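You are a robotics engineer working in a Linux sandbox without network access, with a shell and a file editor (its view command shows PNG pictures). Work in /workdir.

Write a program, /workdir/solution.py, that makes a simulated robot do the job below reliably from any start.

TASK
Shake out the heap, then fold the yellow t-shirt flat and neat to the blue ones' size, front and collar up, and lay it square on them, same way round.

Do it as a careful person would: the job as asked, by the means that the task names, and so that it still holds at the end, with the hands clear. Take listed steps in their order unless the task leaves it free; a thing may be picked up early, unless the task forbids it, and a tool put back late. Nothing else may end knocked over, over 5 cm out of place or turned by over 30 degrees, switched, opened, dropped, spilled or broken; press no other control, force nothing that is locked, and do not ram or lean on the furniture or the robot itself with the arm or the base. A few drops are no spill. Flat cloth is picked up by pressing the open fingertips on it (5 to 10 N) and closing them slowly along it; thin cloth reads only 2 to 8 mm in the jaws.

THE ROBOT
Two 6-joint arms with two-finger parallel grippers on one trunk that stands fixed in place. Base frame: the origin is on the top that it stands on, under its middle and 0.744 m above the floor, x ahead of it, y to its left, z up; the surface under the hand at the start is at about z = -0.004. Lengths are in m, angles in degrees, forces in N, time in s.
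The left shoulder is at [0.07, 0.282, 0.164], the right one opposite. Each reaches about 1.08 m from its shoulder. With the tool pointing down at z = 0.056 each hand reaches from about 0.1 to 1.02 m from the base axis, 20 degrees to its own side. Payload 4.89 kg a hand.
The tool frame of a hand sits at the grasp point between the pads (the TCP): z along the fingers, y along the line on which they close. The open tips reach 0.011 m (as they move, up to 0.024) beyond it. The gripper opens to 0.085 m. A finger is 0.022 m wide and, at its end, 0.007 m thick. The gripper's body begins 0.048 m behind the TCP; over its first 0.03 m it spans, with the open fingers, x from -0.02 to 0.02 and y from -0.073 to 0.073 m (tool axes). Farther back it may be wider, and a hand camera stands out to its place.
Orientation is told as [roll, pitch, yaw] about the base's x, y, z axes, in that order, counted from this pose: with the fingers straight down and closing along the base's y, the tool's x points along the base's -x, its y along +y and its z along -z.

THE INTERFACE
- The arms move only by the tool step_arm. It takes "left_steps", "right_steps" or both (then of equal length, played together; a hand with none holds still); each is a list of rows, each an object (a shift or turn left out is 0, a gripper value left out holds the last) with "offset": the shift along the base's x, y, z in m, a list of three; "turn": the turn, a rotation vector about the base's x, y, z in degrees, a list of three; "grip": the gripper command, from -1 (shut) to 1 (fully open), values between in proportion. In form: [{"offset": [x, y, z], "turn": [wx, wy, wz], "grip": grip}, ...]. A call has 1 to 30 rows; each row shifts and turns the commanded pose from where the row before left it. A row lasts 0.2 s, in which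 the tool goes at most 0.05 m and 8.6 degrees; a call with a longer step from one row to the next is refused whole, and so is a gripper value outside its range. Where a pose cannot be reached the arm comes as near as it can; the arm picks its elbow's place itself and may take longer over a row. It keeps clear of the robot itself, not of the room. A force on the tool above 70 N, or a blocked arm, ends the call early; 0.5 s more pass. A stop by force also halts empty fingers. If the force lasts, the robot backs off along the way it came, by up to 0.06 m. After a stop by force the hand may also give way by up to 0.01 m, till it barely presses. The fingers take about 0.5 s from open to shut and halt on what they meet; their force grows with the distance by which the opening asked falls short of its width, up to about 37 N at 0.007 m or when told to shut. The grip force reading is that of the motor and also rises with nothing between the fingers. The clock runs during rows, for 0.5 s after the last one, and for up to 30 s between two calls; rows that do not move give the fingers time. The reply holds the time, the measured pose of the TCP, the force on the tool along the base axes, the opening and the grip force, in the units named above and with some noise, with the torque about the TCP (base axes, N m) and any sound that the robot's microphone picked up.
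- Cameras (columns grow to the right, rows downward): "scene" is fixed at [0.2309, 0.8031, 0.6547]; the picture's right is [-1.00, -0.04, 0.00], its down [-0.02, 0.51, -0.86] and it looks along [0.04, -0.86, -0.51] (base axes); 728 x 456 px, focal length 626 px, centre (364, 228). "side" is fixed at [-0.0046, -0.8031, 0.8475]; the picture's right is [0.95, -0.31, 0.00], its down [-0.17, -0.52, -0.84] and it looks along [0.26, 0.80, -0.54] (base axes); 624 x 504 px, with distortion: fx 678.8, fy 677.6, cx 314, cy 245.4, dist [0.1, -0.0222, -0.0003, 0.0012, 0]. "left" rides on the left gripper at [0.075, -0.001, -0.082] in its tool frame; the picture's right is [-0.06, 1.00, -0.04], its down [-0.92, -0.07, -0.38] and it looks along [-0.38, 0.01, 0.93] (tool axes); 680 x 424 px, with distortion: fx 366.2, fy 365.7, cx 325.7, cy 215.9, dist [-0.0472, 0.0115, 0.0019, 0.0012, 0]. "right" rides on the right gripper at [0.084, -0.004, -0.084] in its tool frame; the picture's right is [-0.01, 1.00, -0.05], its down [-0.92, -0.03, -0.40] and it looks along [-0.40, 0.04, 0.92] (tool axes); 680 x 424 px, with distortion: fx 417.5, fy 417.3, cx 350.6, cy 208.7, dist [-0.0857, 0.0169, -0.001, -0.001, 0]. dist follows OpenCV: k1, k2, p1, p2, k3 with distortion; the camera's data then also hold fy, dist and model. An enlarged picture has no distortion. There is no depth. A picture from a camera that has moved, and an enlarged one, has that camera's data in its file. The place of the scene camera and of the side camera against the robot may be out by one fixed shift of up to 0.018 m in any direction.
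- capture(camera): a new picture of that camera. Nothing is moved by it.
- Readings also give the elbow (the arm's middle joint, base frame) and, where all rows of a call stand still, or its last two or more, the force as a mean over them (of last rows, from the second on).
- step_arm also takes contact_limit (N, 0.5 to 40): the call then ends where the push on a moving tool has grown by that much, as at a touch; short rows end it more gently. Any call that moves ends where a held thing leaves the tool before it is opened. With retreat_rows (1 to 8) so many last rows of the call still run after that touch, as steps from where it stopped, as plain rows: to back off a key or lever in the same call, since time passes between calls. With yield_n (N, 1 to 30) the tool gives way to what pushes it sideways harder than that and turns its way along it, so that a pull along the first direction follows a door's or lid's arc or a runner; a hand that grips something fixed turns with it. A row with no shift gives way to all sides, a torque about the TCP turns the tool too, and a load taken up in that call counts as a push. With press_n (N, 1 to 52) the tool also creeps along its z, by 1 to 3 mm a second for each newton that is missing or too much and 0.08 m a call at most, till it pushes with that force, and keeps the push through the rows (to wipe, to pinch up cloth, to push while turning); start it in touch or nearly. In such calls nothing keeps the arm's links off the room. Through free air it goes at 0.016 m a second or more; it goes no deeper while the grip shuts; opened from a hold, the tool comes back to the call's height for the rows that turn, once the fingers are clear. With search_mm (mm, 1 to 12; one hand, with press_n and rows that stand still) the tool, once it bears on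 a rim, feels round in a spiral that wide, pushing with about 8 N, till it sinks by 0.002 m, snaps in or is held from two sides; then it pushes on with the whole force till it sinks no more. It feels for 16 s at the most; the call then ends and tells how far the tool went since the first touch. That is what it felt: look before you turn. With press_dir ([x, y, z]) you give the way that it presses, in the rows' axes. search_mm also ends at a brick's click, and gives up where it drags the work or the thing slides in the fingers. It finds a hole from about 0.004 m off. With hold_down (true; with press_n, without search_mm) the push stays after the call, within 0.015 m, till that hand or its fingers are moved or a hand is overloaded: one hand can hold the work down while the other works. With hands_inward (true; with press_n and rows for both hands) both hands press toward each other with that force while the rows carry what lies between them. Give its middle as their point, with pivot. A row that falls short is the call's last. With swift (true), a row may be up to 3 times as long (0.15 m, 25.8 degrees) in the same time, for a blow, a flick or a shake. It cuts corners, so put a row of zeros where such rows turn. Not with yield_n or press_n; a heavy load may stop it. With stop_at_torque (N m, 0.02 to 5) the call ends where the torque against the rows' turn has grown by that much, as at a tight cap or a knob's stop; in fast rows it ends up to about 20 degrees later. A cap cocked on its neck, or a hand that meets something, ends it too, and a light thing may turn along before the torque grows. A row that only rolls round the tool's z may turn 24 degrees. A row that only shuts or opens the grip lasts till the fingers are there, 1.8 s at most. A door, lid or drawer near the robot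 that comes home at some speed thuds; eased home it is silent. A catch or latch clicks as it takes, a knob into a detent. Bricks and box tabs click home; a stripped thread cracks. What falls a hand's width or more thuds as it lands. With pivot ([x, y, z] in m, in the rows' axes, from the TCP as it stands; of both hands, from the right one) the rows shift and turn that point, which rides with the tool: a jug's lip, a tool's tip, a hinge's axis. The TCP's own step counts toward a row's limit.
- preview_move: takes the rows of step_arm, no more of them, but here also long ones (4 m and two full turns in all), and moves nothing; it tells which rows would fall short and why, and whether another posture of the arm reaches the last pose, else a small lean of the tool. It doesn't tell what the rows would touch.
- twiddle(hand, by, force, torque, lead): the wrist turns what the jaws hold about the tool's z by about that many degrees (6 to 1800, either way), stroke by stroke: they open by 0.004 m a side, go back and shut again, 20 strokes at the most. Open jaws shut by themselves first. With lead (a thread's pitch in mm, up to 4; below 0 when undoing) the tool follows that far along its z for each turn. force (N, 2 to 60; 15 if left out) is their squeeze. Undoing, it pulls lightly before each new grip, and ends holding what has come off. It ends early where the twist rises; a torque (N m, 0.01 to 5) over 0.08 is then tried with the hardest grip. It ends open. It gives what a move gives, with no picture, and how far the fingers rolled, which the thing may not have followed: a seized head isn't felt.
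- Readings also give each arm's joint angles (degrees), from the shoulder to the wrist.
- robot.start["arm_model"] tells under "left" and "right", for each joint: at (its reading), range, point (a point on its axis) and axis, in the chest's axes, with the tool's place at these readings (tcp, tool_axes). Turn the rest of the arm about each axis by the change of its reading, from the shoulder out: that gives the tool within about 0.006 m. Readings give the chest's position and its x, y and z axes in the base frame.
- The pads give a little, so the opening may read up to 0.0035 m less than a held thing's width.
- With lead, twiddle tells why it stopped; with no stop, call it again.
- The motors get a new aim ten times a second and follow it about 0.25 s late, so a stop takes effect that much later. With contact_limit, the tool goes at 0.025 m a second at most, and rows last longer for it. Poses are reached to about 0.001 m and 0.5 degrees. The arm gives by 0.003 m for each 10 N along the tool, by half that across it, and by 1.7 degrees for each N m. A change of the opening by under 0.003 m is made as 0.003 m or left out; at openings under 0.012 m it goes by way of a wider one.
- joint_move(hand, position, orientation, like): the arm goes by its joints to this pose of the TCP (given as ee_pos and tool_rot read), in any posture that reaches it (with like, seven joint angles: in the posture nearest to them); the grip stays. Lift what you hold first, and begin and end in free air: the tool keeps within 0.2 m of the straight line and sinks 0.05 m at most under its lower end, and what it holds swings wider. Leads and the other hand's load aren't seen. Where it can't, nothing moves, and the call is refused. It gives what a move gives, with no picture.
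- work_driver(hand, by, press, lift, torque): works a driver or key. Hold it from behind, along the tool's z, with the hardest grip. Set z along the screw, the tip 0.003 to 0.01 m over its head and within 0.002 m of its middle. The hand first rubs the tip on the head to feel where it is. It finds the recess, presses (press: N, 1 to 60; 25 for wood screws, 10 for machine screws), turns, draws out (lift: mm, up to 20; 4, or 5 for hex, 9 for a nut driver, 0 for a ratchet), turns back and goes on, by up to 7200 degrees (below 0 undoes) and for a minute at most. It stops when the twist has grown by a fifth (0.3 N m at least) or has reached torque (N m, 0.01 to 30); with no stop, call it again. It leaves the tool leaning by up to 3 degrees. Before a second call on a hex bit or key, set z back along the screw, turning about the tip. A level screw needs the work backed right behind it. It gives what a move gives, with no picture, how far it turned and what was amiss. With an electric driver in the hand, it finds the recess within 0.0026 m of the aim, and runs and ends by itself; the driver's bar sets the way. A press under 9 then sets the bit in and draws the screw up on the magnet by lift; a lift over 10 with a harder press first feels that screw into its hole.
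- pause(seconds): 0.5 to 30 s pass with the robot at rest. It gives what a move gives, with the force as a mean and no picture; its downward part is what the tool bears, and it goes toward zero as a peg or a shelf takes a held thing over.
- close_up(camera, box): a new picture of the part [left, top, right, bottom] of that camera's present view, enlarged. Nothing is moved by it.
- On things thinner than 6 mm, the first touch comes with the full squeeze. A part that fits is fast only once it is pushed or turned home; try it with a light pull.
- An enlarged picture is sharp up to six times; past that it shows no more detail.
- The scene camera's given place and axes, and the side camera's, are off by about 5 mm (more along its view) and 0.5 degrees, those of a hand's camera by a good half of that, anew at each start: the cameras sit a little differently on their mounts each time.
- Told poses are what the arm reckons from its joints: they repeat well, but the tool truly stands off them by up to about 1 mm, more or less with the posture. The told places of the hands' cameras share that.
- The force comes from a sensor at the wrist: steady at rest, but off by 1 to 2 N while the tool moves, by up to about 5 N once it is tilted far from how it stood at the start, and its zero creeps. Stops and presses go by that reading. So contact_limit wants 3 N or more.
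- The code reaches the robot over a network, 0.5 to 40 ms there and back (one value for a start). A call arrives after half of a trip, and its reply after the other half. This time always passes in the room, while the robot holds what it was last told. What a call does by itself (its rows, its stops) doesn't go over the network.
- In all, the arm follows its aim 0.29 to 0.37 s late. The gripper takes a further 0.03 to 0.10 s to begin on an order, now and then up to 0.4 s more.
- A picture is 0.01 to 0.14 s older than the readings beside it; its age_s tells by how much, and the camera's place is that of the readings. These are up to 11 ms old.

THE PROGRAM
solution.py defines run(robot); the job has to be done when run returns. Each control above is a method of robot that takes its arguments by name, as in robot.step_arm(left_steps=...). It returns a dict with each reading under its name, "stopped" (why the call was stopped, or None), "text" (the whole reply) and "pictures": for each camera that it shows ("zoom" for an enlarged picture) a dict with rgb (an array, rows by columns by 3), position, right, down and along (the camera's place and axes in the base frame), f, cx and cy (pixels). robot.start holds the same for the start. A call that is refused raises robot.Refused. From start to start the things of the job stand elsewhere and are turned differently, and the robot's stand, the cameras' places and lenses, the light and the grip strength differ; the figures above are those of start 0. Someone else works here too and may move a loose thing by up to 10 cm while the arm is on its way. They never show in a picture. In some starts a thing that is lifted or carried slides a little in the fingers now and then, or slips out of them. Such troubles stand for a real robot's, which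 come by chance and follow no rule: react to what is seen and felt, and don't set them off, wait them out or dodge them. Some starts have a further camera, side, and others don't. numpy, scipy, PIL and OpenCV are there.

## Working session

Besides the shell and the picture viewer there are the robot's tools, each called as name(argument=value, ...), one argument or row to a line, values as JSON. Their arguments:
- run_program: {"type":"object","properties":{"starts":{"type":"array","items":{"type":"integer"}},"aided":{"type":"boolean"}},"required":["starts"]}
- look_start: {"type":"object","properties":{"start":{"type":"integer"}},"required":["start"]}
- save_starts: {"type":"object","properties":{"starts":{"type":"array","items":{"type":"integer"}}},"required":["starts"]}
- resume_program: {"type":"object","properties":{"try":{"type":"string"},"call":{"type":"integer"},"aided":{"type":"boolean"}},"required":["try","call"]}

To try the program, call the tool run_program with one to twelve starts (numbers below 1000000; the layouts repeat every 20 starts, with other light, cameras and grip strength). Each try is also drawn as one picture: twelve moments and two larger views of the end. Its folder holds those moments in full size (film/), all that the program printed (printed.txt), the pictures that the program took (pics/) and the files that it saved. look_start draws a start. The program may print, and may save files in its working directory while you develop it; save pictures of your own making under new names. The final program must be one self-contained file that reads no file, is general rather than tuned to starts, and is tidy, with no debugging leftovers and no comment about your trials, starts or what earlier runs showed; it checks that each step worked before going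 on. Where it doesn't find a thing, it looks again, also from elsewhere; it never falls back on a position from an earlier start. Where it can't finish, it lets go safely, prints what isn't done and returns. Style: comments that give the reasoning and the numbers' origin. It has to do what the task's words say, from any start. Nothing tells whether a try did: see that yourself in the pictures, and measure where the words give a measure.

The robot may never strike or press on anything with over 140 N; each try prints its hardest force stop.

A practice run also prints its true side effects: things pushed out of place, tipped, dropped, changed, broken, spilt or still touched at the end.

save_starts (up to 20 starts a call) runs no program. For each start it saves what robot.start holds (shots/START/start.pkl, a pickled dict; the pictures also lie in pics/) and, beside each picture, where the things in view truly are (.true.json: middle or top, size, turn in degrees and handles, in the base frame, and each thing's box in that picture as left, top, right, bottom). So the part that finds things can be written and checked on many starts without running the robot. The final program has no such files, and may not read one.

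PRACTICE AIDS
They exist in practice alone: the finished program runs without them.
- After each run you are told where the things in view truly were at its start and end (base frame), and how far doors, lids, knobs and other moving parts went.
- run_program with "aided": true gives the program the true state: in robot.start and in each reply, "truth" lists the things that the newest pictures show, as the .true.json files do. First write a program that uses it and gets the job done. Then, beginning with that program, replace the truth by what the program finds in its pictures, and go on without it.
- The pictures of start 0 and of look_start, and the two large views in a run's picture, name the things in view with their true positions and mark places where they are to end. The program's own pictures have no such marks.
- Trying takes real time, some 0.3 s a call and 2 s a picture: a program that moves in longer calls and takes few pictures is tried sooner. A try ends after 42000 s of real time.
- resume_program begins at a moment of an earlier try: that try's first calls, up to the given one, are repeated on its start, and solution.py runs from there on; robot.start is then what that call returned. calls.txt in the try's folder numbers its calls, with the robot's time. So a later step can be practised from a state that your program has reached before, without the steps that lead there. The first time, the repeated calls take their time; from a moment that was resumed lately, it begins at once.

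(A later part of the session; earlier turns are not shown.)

```bash
cd /workdir && ls -la src dev && wc -l src/* && cat src/00_head.py src/10_geom.py src/20_arm.py
```

```text
dev:
total 192
drwxr-xr-x  2 agent agent 4096 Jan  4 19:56 .
drwxr-xr-x 10 agent agent 4096 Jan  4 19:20 ..
-rw-r--r--  1 agent agent 3473 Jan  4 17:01 base0.py
-rw-r--r--  1 agent agent 4779 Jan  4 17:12 base1.py
-rw-r--r--  1 agent agent 1315 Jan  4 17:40 caps.py
-rw-r--r--  1 agent agent 1063 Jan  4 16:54 e1.py
-rw-r--r--  1 agent agent 3273 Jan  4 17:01 e2.py
-rw-r--r--  1 agent agent 3641 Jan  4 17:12 e3.py
-rw-r--r--  1 agent agent 2163 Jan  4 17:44 e4.py
-rw-r--r--  1 agent agent 4988 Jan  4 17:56 e5.py
-rw-r--r--  1 agent agent 7266 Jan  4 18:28 e6.py
-rw-r--r--  1 agent agent  764 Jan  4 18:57 e7.py
-rw-r--r--  1 agent agent  595 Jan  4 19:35 e8.py
-rw-r--r--  1 agent agent 1802 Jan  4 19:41 e9.py
-rw-r--r--  1 agent agent  295 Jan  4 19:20 ed.py
-rw-r--r--  1 agent agent 2547 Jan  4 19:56 fake.py
-rw-r--r--  1 agent agent 1030 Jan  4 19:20 fit.py
-rw-r--r--  1 agent agent 2180 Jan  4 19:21 layouts.pkl
-rw-r--r--  1 agent agent  658 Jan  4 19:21 layouts.py
-rw-r--r--  1 agent agent  151 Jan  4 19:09 lg.sh
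-rw-r--r--  1 agent agent 2016 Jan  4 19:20 lib.py
-rw-r--r--  1 agent agent    0 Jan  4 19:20 lib_tail.py
-rw-r--r--  1 agent agent 1354 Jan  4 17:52 maps.py
-rw-r--r--  1 agent agent  605 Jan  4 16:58 mont.py
-rw-r--r--  1 agent agent 2733 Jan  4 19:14 old44.py
-rw-r--r--  1 agent agent 2492 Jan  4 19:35 proxy.py
-rw-r--r--  1 agent agent 1569 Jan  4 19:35 r45.py
-rw-r--r--  1 agent agent 1137 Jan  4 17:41 t1.py
-rw-r--r--  1 agent agent 1239 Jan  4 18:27 t10.py
-rw-r--r--  1 agent agent  898 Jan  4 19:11 t11.py
-rw-r--r--  1 agent agent  949 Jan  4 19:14 t12.py
-rw-r--r--  1 agent agent 1048 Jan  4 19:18 t13.py
-rw-r--r--  1 agent agent 1182 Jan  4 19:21 t14.py
-rw-r--r--  1 agent agent 2009 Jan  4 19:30 t15.py
-rw-r--r--  1 agent agent 1402 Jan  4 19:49 t16.py
-rw-r--r--  1 agent agent  569 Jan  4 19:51 t17.py
-rw-r--r--  1 agent agent  668 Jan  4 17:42 t2.py
-rw-r--r--  1 agent agent  750 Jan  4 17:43 t3.py
-rw-r--r--  1 agent agent 2198 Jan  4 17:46 t4.py
-rw-r--r--  1 agent agent  550 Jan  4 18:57 t5.py
-rw-r--r--  1 agent agent 1250 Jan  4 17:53 t6.py
-rw-r--r--  1 agent agent  894 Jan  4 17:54 t7.py
-rw-r--r--  1 agent agent  878 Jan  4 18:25 t8.py
-rw-r--r--  1 agent agent  796 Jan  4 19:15 t9.py
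-rw-r--r--  1 agent agent 1081 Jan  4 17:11 vis0.py
-rw-r--r--  1 agent agent 2556 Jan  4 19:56 wrap.py

src:
total 112
drwxr-xr-x  2 agent agent  4096 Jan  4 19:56 .
drwxr-xr-x 10 agent agent  4096 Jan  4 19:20 ..
-rw-r--r--  1 agent agent   471 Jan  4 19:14 00_head.py
-rw-r--r--  1 agent agent  1860 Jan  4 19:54 10_geom.py
-rw-r--r--  1 agent agent  4695 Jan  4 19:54 20_arm.py
-rw-r--r--  1 agent agent  5820 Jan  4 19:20 30_camera.py
-rw-r--r--  1 agent agent  1273 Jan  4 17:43 40_table.py
-rw-r--r--  1 agent agent  2138 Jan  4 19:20 42_pile.py
-rw-r--r--  1 agent agent  3847 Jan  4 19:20 44_shirt.py
-rw-r--r--  1 agent agent  2365 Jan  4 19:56 45_room.py
-rw-r--r--  1 agent agent  4904 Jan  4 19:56 46_shape.py
-rw-r--r--  1 agent agent  5651 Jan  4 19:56 50_motion.py
-rw-r--r--  1 agent agent  7238 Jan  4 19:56 55_plan.py
-rw-r--r--  1 agent agent  2969 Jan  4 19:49 57_look.py
-rw-r--r--  1 agent agent  3748 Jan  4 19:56 60_hands.py
-rw-r--r--  1 agent agent  5709 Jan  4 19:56 65_tracks.py
-rw-r--r--  1 agent agent  4901 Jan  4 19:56 67_places.py
-rw-r--r--  1 agent agent  2737 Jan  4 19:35 70_eyes.py
-rw-r--r--  1 agent agent 10288 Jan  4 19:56 80_job.py
   19 src/00_head.py
   49 src/10_geom.py
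   76 src/20_arm.py
  125 src/30_camera.py
   24 src/40_table.py
   45 src/42_pile.py
   67 src/44_shirt.py
   39 src/45_room.py
   95 src/46_shape.py
  122 src/50_motion.py
  127 src/55_plan.py
   61 src/57_look.py
   74 src/60_hands.py
   96 src/65_tracks.py
   88 src/67_places.py
   57 src/70_eyes.py
  197 src/80_job.py
 1361 total
"""Shake out the yellow t-shirt, fold it to the size of the blue ones and lay it on them."""
import collections
import itertools
import math

import cv2
import numpy as np
from scipy import ndimage, optimize, sparse
from scipy.spatial.transform import Rotation

HANDS = ("left", "right")
OTHER = {"left": "right", "right": "left"}
UP = np.array([0.0, 0.0, 1.0])


class Failed(Exception):
    """A step did not work; the caller looks again and decides how to go on."""


# ---------------------------------------------------------------------------- geometry
# A pose is [x, y, z, yaw, lean_x, lean_y]: the tool points down, is turned by yaw about the
# vertical, and then its wrist leans toward the level vector (lean_x, lean_y), in degrees.
# Poses blend linearly, and the yaw is never wrapped, so the wrist stays inside its range.

def unit(v):
    v = np.asarray(v, float)
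    return v / np.maximum(np.linalg.norm(v, axis=-1, keepdims=True), 1e-9)


def perp(v):
    """The level vector v, turned a quarter to the left."""
    return np.stack([-v[..., 1], v[..., 0]], -1)


def heading(v):
    return math.degrees(math.atan2(v[1], v[0]))


def direction(degrees):
    a = np.radians(degrees)
    return np.stack([np.cos(a), np.sin(a)], -1)


def wrap(degrees, period=360.0):
    return (degrees + period / 2) % period - period / 2


def placed(points, origin, along):
    """Base-frame places of points that are given along a direction and to the left of it."""
    return origin + np.asarray(points, float) @ [along, perp(along)]


def pose(xy, z, yaw=0.0, lean=(0.0, 0.0)):
    return np.array([xy[0], xy[1], z, yaw, lean[0], lean[1]], float)


def tool_axes(poses):
    """The tool's x, y and z axes as the columns of a matrix, for each pose."""
    poses = np.asarray(poses, float)
    lean = np.radians(np.linalg.norm(poses[..., 4:], axis=-1, keepdims=True))
    wrist = np.concatenate([np.sin(lean) * unit(poses[..., 4:]), np.cos(lean)], -1)
    axes = np.zeros((*poses.shape[:-1], 3, 3))
    axes[..., :2, 0], axes[..., :2, 1], axes[..., 2, 2] = -direction(poses[..., 3]), direction(poses[..., 3] + 90), 1
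    # Leaning is the same as mirroring in the level plane, and then in the one that leans half as far.
    normal = unit(wrist + UP)[..., None]
    return axes - 2 * normal * (np.swapaxes(normal, -1, -2) @ axes)


# ---------------------------------------------------------------------------- the robot's body
# Link lengths are those of robot.start["arm_model"]; the two arms mirror each other.
SIDE = {"left": 1.0, "right": -1.0}
BASE = {"left": np.array([0.06, 0.42, 0.164]), "right": np.array([0.06, -0.42, 0.164])}
UPPER_ARM, FOREARM, WRIST, HAND_LENGTH = 0.425, 0.392, 0.1, 0.242
INSET_UPPER, INSET_FORE, INSET_WRIST = 0.138, 0.007, 0.134  # links' offsets toward the middle
FULL_OPEN = 0.085

# Each arm is a chain of balls: base, shoulder, upper arm, elbow, forearm, wrist, hand, the
# fingers' links, the camera and the cable box. The radii are the housings' half widths.
BALL_RADII = np.array([0.075, 0.066] + [0.066] * 2 + [0.055] * 5 + [0.062] * 3 + [0.044] * 5
                      + [0.046] * 6 + [0.043] * 3 + [0.026] * 2 + [0.026, 0.024])
ROOT, MOVING, FRONT = slice(0, 7), slice(4, None), slice(17, None)
# The camera mast between the arms: foot, bracket, and a pole that leans back by 13 degrees.
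MAST = np.array([[0, 0, 0.03], [0.05, 0, 0.1], [-0.01, 0, 0.1], [-0.07, 0, 0.1]]
                + [[-0.23 * (z - 0.1), 0, z] for z in np.arange(0.16, 0.9, 0.06)])
MAST_RADII = np.array([0.055] + [0.036] * 3 + [0.028] * (len(MAST) - 4))


def tip_reach(opening):
    """How far the fingertips stand beyond the TCP: 11 mm open and 24 mm shut, along the arc
    of the fingers' 57 mm links."""
    return math.sqrt(0.0571 ** 2 - (opening / 2 - 0.0054) ** 2) - 0.0324


def arm_balls(hand, poses):
    """Inverse kinematics, elbow up. Gives the balls' centres for each pose, and the slack to the
    arm's reach and joint ranges in m (2 mm count for a degree); below 0 it can't be reached."""
    poses = np.atleast_2d(poses)
    tcp, (tool_x, tool_y, tool_z) = poses[:, :3], np.moveaxis(tool_axes(poses), -1, 0)
    base, side = BASE[hand] + 0 * tcp, SIDE[hand]
    wrist3 = tcp - HAND_LENGTH * tool_z
    away = (wrist3 - base).T
    radius = np.maximum(np.hypot(away[0], away[1]), INSET_WRIST)
    swing = np.arctan2(away[1], away[0]) + side * np.arcsin(INSET_WRIST / radius)
    ahead = np.stack([np.cos(swing), np.sin(swing), 0 * swing], 1)
    inward = side * ahead[:, [1, 0, 2]] * [1, -1, 0]
    wrist_axis = side * unit(np.cross(inward, tool_z))
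    wrist2 = wrist3 - WRIST * wrist_axis
    out, up = np.vecdot(wrist2 - base, ahead), wrist2[:, 2] - base[:, 2]
    span = np.hypot(out, up)
    cosine = (UPPER_ARM ** 2 + span ** 2 - FOREARM ** 2) / (2 * UPPER_ARM * span)
    lift = (np.arctan2(out, up) - np.arccos(np.clip(cosine, -1, 1)))[:, None]
    elbow = base + UPPER_ARM * (np.sin(lift) * ahead + np.cos(lift) * UP)
    wrist1 = wrist2 - INSET_WRIST * inward
    roll = np.degrees(np.arctan2(-np.vecdot(tool_y, wrist_axis), -np.vecdot(tool_x, wrist_axis)))
    plain_roll = poses[:, 3] - np.degrees(swing)
    roll = plain_roll + wrap(roll - plain_roll)
    slack = np.min([0.805 - span, span - 0.15, radius - 0.16, (172 - np.abs(roll)) * 0.002,
                    (0.9 - np.abs(np.vecdot(tool_z, inward))) * 0.2], axis=0)
    # Each row of balls: where it starts, its direction, and how far along that they lie.
    rows = [(base, UP + 0 * tcp, [-0.11, 0]), (base, inward, [0.08, 0.145]),
            (base + INSET_UPPER * inward, elbow - base, np.arange(1, 6) / 6), (elbow, inward, [0.145, 0.08, 0.02]),
            (elbow + INSET_FORE * inward, wrist1 - elbow, np.arange(1, 6) / 6), (wrist1, inward, [-0.01, 0.06]),
            (wrist2, wrist_axis, [-0.015, 0.04]), (wrist3, tool_z, [-0.015, 0.035, 0.08, 0.12, 0.16]),
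            (tcp - 0.05 * tool_z, tool_y, [-0.04, 0.04]),
            (tcp - 0.098 * tool_z, tool_x, [0.086]), (tcp - 0.11 * tool_z, tool_x, [-0.045])]
    balls = np.concatenate([start + np.reshape(steps, (-1, 1, 1)) * along for start, along, steps in rows])
    return balls.swapaxes(0, 1), slack


def ball_gap(a, a_radii, b, b_radii):
    """The smallest gap between two sets of balls, for each pose. For a distance d and summed radii
    r it takes (d * d - r * r) / 2r, which is one matrix product, and is true for small gaps."""
    one, other = np.ones((*a.shape[:-1], 6), np.float32), np.ones((*b.shape[:-1], 6), np.float32)
    one[..., :3], one[..., 3], one[..., 4] = a, a_radii, np.vecdot(a, a) - a_radii ** 2
    other[..., :3], other[..., 3], other[..., 5] = -2 * b, -2 * b_radii, np.vecdot(b, b) - b_radii ** 2
    gaps = one @ np.ascontiguousarray(np.swapaxes(other, -1, -2))
    gaps *= np.float32(0.5 / (a_radii[:, None] + b_radii))
    return gaps.min((-1, -2))


def arms_gap(one, other):
    """The gap between both arms, less the 18 mm that the robot keeps by itself."""
    return ball_gap(one, BALL_RADII, other, BALL_RADII) - 0.018
```

```bash
cd /workdir && cat src/30_camera.py src/40_table.py src/42_pile.py
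```

```text
# ---------------------------------------------------------------------------- pictures
# Pictures are redrawn as maps of a level plane: rows run along x and columns along y.
CELL = 0.002
MAP_ORIGIN = np.array([-0.3, -0.95])
MAP_XY = np.stack(np.meshgrid(np.arange(650), np.arange(950), indexing="ij"), -1) * CELL + MAP_ORIGIN
MAP_XY = MAP_XY.astype(np.float32)


def to_cells(xy):
    """Base-frame points as (column, row) of a map, the order that OpenCV draws in."""
    return ((np.asarray(xy) - MAP_ORIGIN) / CELL)[..., ::-1]


def from_cells(cells):
    return np.asarray(cells, float)[..., ::-1] * CELL + MAP_ORIGIN


def sample(image, xy):
    cells = to_cells(xy)
    return ndimage.map_coordinates(image, [np.atleast_1d(cells[..., 1]), np.atleast_1d(cells[..., 0])],
                                   order=1, mode="nearest", output=float)


def blur(image, cells):
    return cv2.GaussianBlur(np.asarray(image, np.float32), (0, 0), cells)


def local_mean(values, mask, cells):
    """Round each cell, the mean of the values that lie in the mask."""
    return (blur(values * mask, cells) + 1e-4 * values[mask].mean()) / (blur(mask, cells) + 1e-4)


def grow(mask, cells):
    """The mask widened by so many cells, or narrowed if they are below 0."""
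    disc = cv2.getStructuringElement(cv2.MORPH_ELLIPSE, (2 * abs(cells) + 1,) * 2)
    return (cv2.dilate if cells > 0 else cv2.erode)(mask.astype(np.uint8), disc) > 0


def polygon_mask(xy):
    mask = np.zeros(MAP_XY.shape[:2], np.uint8)
    return cv2.fillPoly(mask, [np.round(to_cells(xy)).astype(np.int32)], 1) > 0


def filled(mask):
    contours, _ = cv2.findContours(mask.astype(np.uint8), cv2.RETR_EXTERNAL, cv2.CHAIN_APPROX_SIMPLE)
    return cv2.drawContours(np.zeros(mask.shape, np.uint8), contours, -1, 1, cv2.FILLED) > 0


def largest_part(mask):
    count, labels, stats, _ = cv2.connectedComponentsWithStats(mask.astype(np.uint8))
    return labels == 1 + np.argmax(stats[1:, cv2.CC_STAT_AREA]) if count > 1 else mask


def outline(mask):
    contours, _ = cv2.findContours(mask.astype(np.uint8), cv2.RETR_EXTERNAL, cv2.CHAIN_APPROX_NONE)
    return from_cells(max(contours, key=cv2.contourArea)[:, 0])


def depth_inside(mask):
    """The distance to the mask's rim in m: above 0 inside it and below 0 outside."""
    inner, outer = (cv2.distanceTransform(m.astype(np.uint8), cv2.DIST_L2, 5) for m in (mask, ~mask))
    return (inner - outer) * CELL


def project(picture, points):
    """Pixels of base-frame points, by OpenCV's lens model; far off the picture if out of sight."""
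    d = np.asarray(points, np.float32) - np.float32(picture["position"])
    depth = np.maximum(d @ np.float32(picture["along"]), 1e-4)
    x, y = d @ np.float32(picture["right"]) / depth, d @ np.float32(picture["down"]) / depth
    k1, k2, p1, p2, k3 = (float(k) for k in picture.get("dist", [0] * 5))
    r2 = np.minimum(x * x + y * y, 2.0)
    scale = 1 + r2 * (k1 + r2 * (k2 + r2 * k3)) + 2 * np.clip(p1 * y + p2 * x, -0.1, 0.1)
    return np.stack([picture["cx"] + picture["f"] * (x * scale + p2 * r2),
                     picture["cy"] + picture.get("fy", picture["f"]) * (y * scale + p1 * r2)], -1)


def covered(picture, bodies):
    """The pixels that convex bodies cover, each given by its corners."""
    hidden = np.zeros(picture["rgb"].shape[:2], np.uint8)
    for pixels in np.clip(project(picture, bodies), -3000, 3000).astype(np.int32):
        cv2.fillConvexPoly(hidden, cv2.convexHull(pixels), 1)
    return hidden > 0


def hidden_by_fingers(picture, tool):
    parts = []
    for side in (-1, 1):
        # Tool-frame corners of a pad and of the link behind it, with 1 to 2 mm to spare.
        pad = [[x, side * y, z] for x in (-0.0125, 0.0125) for y, z in
               ((0.041, 0.0125), (0.051, 0.0125), (0.06, -0.008), (0.062, -0.03), (0.041, -0.03))]
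        link = [[x, side * y, z] for x in (-0.018, 0.018) for y, z in
                ((0.041, -0.024), (0.06, -0.022), (0.075, -0.035), (0.075, -0.06), (0.04, -0.06))]
        parts += [pad, link]
    return covered(picture, tool[:3] + np.array(parts) @ tool_axes(tool).T)


def hidden_by_robot(picture, hand, poses):
    """The pixels of a hand camera's picture that the open fingers, the arms or the mast cover."""
    own, other = (arm_balls(h, poses[h])[0][0] for h in (hand, OTHER[hand]))
    centres, radii = np.vstack([MAST, other, own[:12]]), np.concatenate([MAST_RADII, BALL_RADII, BALL_RADII[:12]])
    ahead = (centres - picture["position"]) @ picture["along"] > 1.5 * radii
    spokes = 1.25 * unit([d for d in itertools.product((-1, 0, 1), repeat=3) if any(d)])
    balls = centres[ahead, None] + radii[ahead, None, None] * spokes
    return covered(picture, balls) | hidden_by_fingers(picture, poses[hand])


class View:
    """A hand camera's picture, redrawn on the level plane at a given height."""

    def __init__(self, picture, hand, poses, height):
        self.picture, self.hand, self.poses = picture, hand, poses
        self.eye = np.array(picture["position"], float)
        points = np.dstack([MAP_XY, np.full(MAP_XY.shape[:2], height, np.float32)])
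        pixels = project(picture, points).astype(np.float32)
        free = (~hidden_by_robot(picture, hand, poses)).astype(np.uint8)
        self.seen = grow(cv2.remap(free, pixels, None, cv2.INTER_NEAREST) > 0, -2)
        self.rgb = cv2.remap(picture["rgb"], pixels, None, cv2.INTER_LINEAR, borderMode=cv2.BORDER_REPLICATE)

    def colours(self):
        """Brightness, redness and warmth. They are logarithms, so shade and exposure hardly
        change the last two; the added 10 keeps the grain in dark pixels small."""
        red, green, blue = np.moveaxis(np.log(self.rgb.astype(np.float32) + 10), -1, 0)
        return np.dstack([(red + green) / 2, red - green, (red + green) / 2 - blue])


# ---------------------------------------------------------------------------- the table

def find_table_edge(views, headings):
    """The straight line where the warm wood ends against the pale wall or floor, with its outward
    normal at one of these headings: (normal, distance from the origin, length seen)."""
    points, slopes = [], []
    for view in views:
        slope = -np.dstack(np.gradient(blur(view.colours()[..., 2], 2.0)))
        size = np.linalg.norm(slope, axis=-1)
        steep = (size > 0.015) & grow(view.seen, -4)  # grain and shadows stay under this
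        steep &= np.linalg.norm(MAP_XY - view.eye[:2], axis=-1) < 1.5 * view.eye[2]
        points.append(MAP_XY[steep])
        slopes.append(slope[steep] / np.maximum(size[steep], 0.05)[:, None])
    points, slopes = np.concatenate(points), np.concatenate(slopes)
    best = (None, 0.0, 0.0)
    for normal in direction(np.asarray(headings, float)):
        facing = unit(slopes) @ normal > 0.95
        votes, steps = np.histogram(points[facing] @ normal, 650, (-0.1, 1.2), weights=slopes[facing] @ normal)
        votes = ndimage.gaussian_filter1d(votes, 1.5) * CELL
        if votes.max() > best[2]:
            best = (normal, steps[votes.argmax()] + 0.001, votes.max())
    return best




# ---------------------------------------------------------------------------- the pile
# A folded shirt as seen from above: its middle, the direction toward its collar, and its size.
Parcel = collections.namedtuple("Parcel", "middle up length width")
PILE_HEIGHT = 0.04  # two folded shirts of 2 cm each


def fit_parcel(mask, up=None):
    """The rectangle round a folded shirt, turned as near to up as it can be, or else lengthwise."""
    rim = outline(mask)
    turns = direction(np.arange(0, 90, 0.5))
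    spans = [np.percentile(rim @ axes.T, [4, 96], axis=0) for axes in (turns, perp(turns))]
    best = np.argmin(np.diff(spans[0], axis=0) * np.diff(spans[1], axis=0))
    sides = [turns[best], perp(turns[best]), -turns[best], -perp(turns[best])]
    middle = spans[0][:, best].mean() * sides[0] + spans[1][:, best].mean() * sides[1]
    sizes = [np.ptp(span[:, best]) for span in spans] * 2
    i = np.argmax(sizes if up is None else np.dot(sides, up))
    return Parcel(middle, sides[i], sizes[i], sizes[i - 1])


def corners_of(parcel, extra=0.0):
    signs = np.array([[1, 1], [1, -1], [-1, -1], [-1, 1]])
    return placed(signs * [parcel.length / 2 + extra, parcel.width / 2 + extra], parcel.middle, parcel.up)


def find_blue(view, table):
    """The mask of the blue cloth on the table. Seen from the wood's colour, blue lies beyond grey."""
    hue = blur(view.colours()[..., 1:], 0.8) @ np.float32([1.0, 0.5])
    core = grow((hue < -0.13) & table, -3)
    if not core.any():
        return core
    rim_hue = 0.65 * np.median(hue[core]) + 0.35 * np.median(hue[table])
    return grow(grow((hue < rim_hue) & table & grow(core, 12), -1), 1)


def fit_pile(view, mask):
    """The pile as a Parcel. Its collar is at the end where the seams draw dark lines."""
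    pile, light = fit_parcel(mask), view.colours()[..., 0]
    lines = np.maximum(local_mean(light, grow(mask, -4), 3) - blur(light, 0.8), 0) ** 2 * grow(mask, -10)

    def lines_at(up):
        return lines[np.linalg.norm(MAP_XY - pile.middle - pile.length / 2 * up, axis=-1) < 0.065].sum()

    return pile._replace(up=max(pile.up, -pile.up, key=lines_at))
```

```bash
cd /workdir && cat src/44_shirt.py src/45_room.py src/46_shape.py
```

```text
# ---------------------------------------------------------------------------- finding the shirt

def rough_patch(view, table, grain, warm):
    """The wood may have the shirt's own colour, but it is smooth along its grain, and cloth is not.
    Gives the roughest patch on the table, which reaches about 1 cm beyond the cloth."""
    bend = blur(view.rgb[..., :2].mean(-1), 0.9)
    for _ in range(2):
        bend = np.dstack(np.gradient(bend)) @ np.float32(grain)
    bend, inner = np.abs(bend - blur(bend, 2.5)), grow(table, -2)
    bend /= np.percentile(blur(bend, 4)[inner], 25)  # now 1 stands for the camera's noise
    rough = (local_mean(np.minimum(bend, 3.5), inner, 2.5) > 1.9) & table
    count, labels = cv2.connectedComponents(grow(grow(filled(grow(grow(rough, 2), -2)), -5), 5).astype(np.uint8))
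    # Glare is rough too, but it is pale and lacks the hard edges of folds and hems.
    hard = np.bincount(labels[(labels > 0) & (bend > 4) & warm], minlength=count)
    return (labels == hard.argmax()) & (hard.max() > 100)


def spread(votes, relief, region):
    """Evens the votes out within the region, but hardly across steps in the relief. This is a
    least-squares problem on the net of neighbouring cells."""
    number, count = np.cumsum(region).reshape(region.shape) - 1, region.sum()
    links = sparse.csr_array((count, count))
    for one, other in ((np.s_[1:], np.s_[:-1]), (np.s_[:, 1:], np.s_[:, :-1])):
        both = region[one] & region[other]
        weights = np.exp(-np.linalg.norm(relief[one][both] - relief[other][both], axis=1))
        links += sparse.csr_array((weights + 1e-5, (number[one][both], number[other][both])), (count, count))
    result = np.full(region.shape, -1.0)
    system = sparse.csgraph.laplacian(links + links.T) + sparse.diags_array(np.abs(votes[region]) + 1e-6)
    result[region] = sparse.linalg.spsolve(system.tocsc(), votes[region])
    return result


def cloth_evidence(colours, cloth, wood):
    """For each cell, the log odds that its hue is that of the nearby cloth and not of the nearby
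    wood; and the hues, in units of their scatter."""
    cloth = cloth & (np.abs(colours - np.median(colours[cloth], 0))[..., 1:].max(-1) < 0.3)  # not the print
    means = [np.dstack([local_mean(colours[..., i], mask, cells) for i in range(3)])
             for mask, cells in ((cloth, 20), (wood, 10))]
    scatter = np.cov((colours - means[0])[cloth].T) + np.cov((colours - means[1])[wood].T)
    hues = np.vstack([-scatter[0, 1:] / scatter[0, 0], np.eye(2)])  # takes out what goes with the shade
    hues = hues @ np.linalg.cholesky(np.linalg.inv(hues.T @ scatter @ hues + np.diag([0.005, 0.03]) ** 2))
    here, cloth_hue, wood_hue = (image @ np.float32(hues) for image in (colours, *means))
    return ((here - (cloth_hue + wood_hue) / 2) * (cloth_hue - wood_hue)).sum(-1), here


def find_shirt(view, table, grain):
    """The mask of the shirt within the part of the table that is in sight, or None."""
    if table.sum() < 8000:
        return None
    colours = blur(view.colours(), 0.8)
    rough = rough_patch(view, table, grain, colours[..., 2] > 0.55)
    core, outer = grow(rough, -8), grow(filled(grow(rough, 12)), -10)
    for _ in range(2):
        ring = grow(outer, 12) & ~outer & table
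        if core.sum() < 500 or ring.sum() < 500:
            return None
        evidence, hues = cloth_evidence(colours, core, ring)
        votes = 0.01 * np.clip(evidence, -6, 6) + 0.08 * core - 0.03 * ~grow(rough, 2)
        deep, relief = grow(core, -4), np.dstack([60 * colours[..., 0], 2 * hues])
        shirt = deep | (spread(votes, relief, grow(outer, 12) & ~deep & table) > 0)
        shirt = largest_part(grow(grow(filled(shirt), -2), 2))
        core, outer = grow(shirt, -6), grow(shirt, 3)
    DBG.update(rough=rough, score=evidence)
    return shirt
DBG = {}
class Room:
    """What is known of the surroundings, and how far the arms stay from them."""

    def __init__(self, wall_normal, wall_distance):
        self.wall_normal, self.wall_distance = wall_normal, wall_distance
        self.grain = perp(wall_normal)  # the wood's grain runs along the wall, to the left
        self.left_edge = BASE["left"][:2] @ self.grain + 0.1  # until it is seen: the arm stands on the table
        self.table_z = 0.0
        self.space = None  # how far each cell lies inside the bare table

    def table(self, beyond_right_arm=0.0):
        """The mask of the table's top. At the back and on the right, it is sure to reach as far as
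        the robot's feet stand on it."""
        feet = np.array([BASE["left"][:2], BASE["right"][:2]])
        ahead, left = MAP_XY @ self.wall_normal, MAP_XY @ self.grain
        top = (ahead < self.wall_distance - 0.012) & (ahead > min(*feet @ self.wall_normal, 0) - 0.05)
        return top & (left < self.left_edge - 0.012) & (left > feet[1] @ self.grain - beyond_right_arm)

    def arm_clearance(self, hand, poses):
        """The balls of one arm, and its least gap to the room, the mast, itself or its limits."""
        balls, slack = arm_balls(hand, poses)
        moving, radii = balls[:, MOVING], BALL_RADII[MOVING]
        # A framed board hangs on the wall from about 0.35 m up and stands out by 2 cm.
        wall = self.wall_distance - moving[..., :2] @ self.wall_normal - 0.02 * (moving[..., 2] > 0.3)
        wall = np.minimum(wall, self.left_edge + 0.1 - moving[..., :2] @ self.grain)  # the fridge stands there
        gaps = [slack, (wall - radii).min(1) - 0.005,
                (moving[..., 2] - radii).min(1) - self.table_z,
                ball_gap(moving, radii, MAST, MAST_RADII) - 0.015,
                ball_gap(balls[:, FRONT], BALL_RADII[FRONT], balls[:, ROOT], BALL_RADII[ROOT]) - 0.032]
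        return balls, np.min(gaps, axis=0)

    def clearance(self, paths):
        """The least gap at each moment of both hands' paths; a path of one pose holds still."""
        (left, left_gap), (right, right_gap) = (self.arm_clearance(h, paths[h]) for h in HANDS)
        return np.minimum(np.minimum(left_gap, right_gap), arms_gap(left, right))

    def is_free(self, stances, gap=0.0):
        return self.clearance(by_hand(blend(stances, (0.03, 10.0)))).min() >= gap



# ---------------------------------------------------------------------------- the shirt's shape
# One half of the flat shirt's outline, measured down from the back of the neck and out from the
# middle: neck, collar, shoulder, both corners of the cuff, armpit and hem. Its size is fitted.
HALF_OUTLINE = np.array([[0.003, 0.0], [-0.01, 0.05], [0.003, 0.062], [0.028, 0.138], [0.105, 0.25],
                         [0.183, 0.19], [0.163, 0.155], [0.422, 0.155]])
SHOULDER, CUFF, HEM = HALF_OUTLINE[[3, 4, 7]]
OUTLINE = np.vstack([HALF_OUTLINE * [1, -1], HALF_OUTLINE[:0:-1]])
# down leads from the neck to the hem. gaps tells for each point of RIM how far the cloth's rim
# lies outside it, and matched whether both rims run together there.
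Shirt = collections.namedtuple("Shirt", "neck down size gaps matched")


def rim_points(polygon):
    """A point for each centimetre of a polygon's rim, and the outward normals there."""
    closed = np.vstack([polygon, polygon[:1]])
    way = np.r_[0, np.cumsum(np.linalg.norm(np.diff(closed, axis=0), axis=1))]
    points = np.stack([np.interp(np.arange(0.005, way[-1], 0.01), way, values) for values in closed.T], 1)
    turning = np.sign(cv2.contourArea(np.float32(polygon), oriented=True))
    return points, -turning * perp(unit(np.roll(points, -1, 0) - np.roll(points, 1, 0)))


RIM, RIM_NORMALS = rim_points(OUTLINE)


def on_shirt(shirt, points):
    return placed(np.multiply(points, shirt.size), shirt.neck, shirt.down)


def fit_shirt(mask):
    """The flat outline, placed so that it follows as much of the mask's rim as it can. What is
    folded over doesn't match, and is left out. Rim points that face the same way vote for a place."""
    points, normals = rim_points(outline(mask))
    depth, centre = blur(depth_inside(mask), 1.0), RIM.mean(0)
    guesses = []
    for turn in range(0, 360, 5):
        i, j = np.nonzero(normals @ placed(RIM_NORMALS, 0, direction(turn)).T > 0.95)
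        shifts = points[i] - points.mean(0) - placed(RIM - centre, 0, direction(turn))[j]
        votes = blur(np.histogram2d(*shifts.T, 41, [(-0.205, 0.205)] * 2)[0], 1.0)
        peak = np.array(np.unravel_index(votes.argmax(), votes.shape)) * 0.01 - 0.2
        guesses.append([votes.max(), *(points.mean(0) + peak), turn, 1.0])
    guesses = np.array(guesses)
    guesses = guesses[guesses[:, 0] == ndimage.maximum_filter1d(guesses[:, 0], 5, mode="wrap")]

    def rim_for(x):
        return placed((RIM - centre) * x[3], x[:2], direction(x[2]))

    def refined(guess):
        def misses(x):
            return np.append(np.arctan(sample(depth, rim_for(x)) / 0.008), (x[3] - 1) / 0.025)

        x = optimize.least_squares(misses, guess, x_scale=[0.01, 0.01, 3, 0.03], diff_step=1e-4, max_nfev=25).x
        rim, down = rim_for(x), direction(x[2])
        near = np.linalg.norm(rim[:, None] - points, axis=-1) < 0.015
        matched = (near & (placed(RIM_NORMALS, 0, down) @ normals.T > 0.8)).any(1)
        beyond = (mask & ~polygon_mask(rim)).sum() * CELL ** 2
        shirt = Shirt(placed(-centre * x[3], x[:2], down), down, x[3], sample(depth, rim), matched)
        return 0.01 * matched.sum() - 15 * beyond, shirt

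    return max((refined(guess[1:]) for guess in guesses[np.argsort(-guesses[:, 0])[:6]]), key=lambda fit: fit[0])[1]


def worst_gap(shirt, point, radius):
    """How far the rim strays from the outline round this point, on either side of the shirt."""
    return np.abs(shirt.gaps[np.linalg.norm(np.c_[RIM[:, 0], np.abs(RIM[:, 1])] - point, axis=1) < radius]).max()


def print_of(view, mask):
    """The places of the picture on the shirt's front, where it is white or blue."""
    warmth = blur(view.colours()[..., 2], 1.0)
    return MAP_XY[grow((warmth < 0.3 * np.median(warmth[mask])) & grow(mask, -3), -1)]


def front_is_up(view, mask, shirt):
    return (np.linalg.norm(print_of(view, mask) - on_shirt(shirt, [0.11, 0]), axis=1) < 0.06).sum() > 30


def rim_near(mask, point, out, reach=0.04):
    """Where a line through the point leaves the cloth, within the reach on either side of it."""
    line = point + np.arange(-reach, reach, 0.001)[:, None] * out
    inside = sample(mask.astype(np.float32), line) > 0.5
    if not inside.any():
        raise Failed("the shirt's rim isn't where its shape has it")
    return line[inside][-1]


def tips_of(mask):
    """The corners that stand out from the mask, as (place, outward direction, angle in degrees)."""
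    rim, cells = rim_points(outline(mask))[0], MAP_XY[mask]
    near = np.linalg.norm(rim[:, None] - cells, axis=-1) < 0.04
    angles = 360 * near.sum(1) * CELL ** 2 / (math.pi * 0.04 ** 2)
    chosen = np.flatnonzero((angles == ndimage.minimum_filter1d(angles, 7, mode="wrap")) & (angles < 170))
    outs = [unit(rim[i] - cells[near[i]].mean(0)) for i in chosen]
    return [(rim_near(mask, rim[i], out, 0.015), out, angles[i]) for i, out in zip(chosen, outs)]
```

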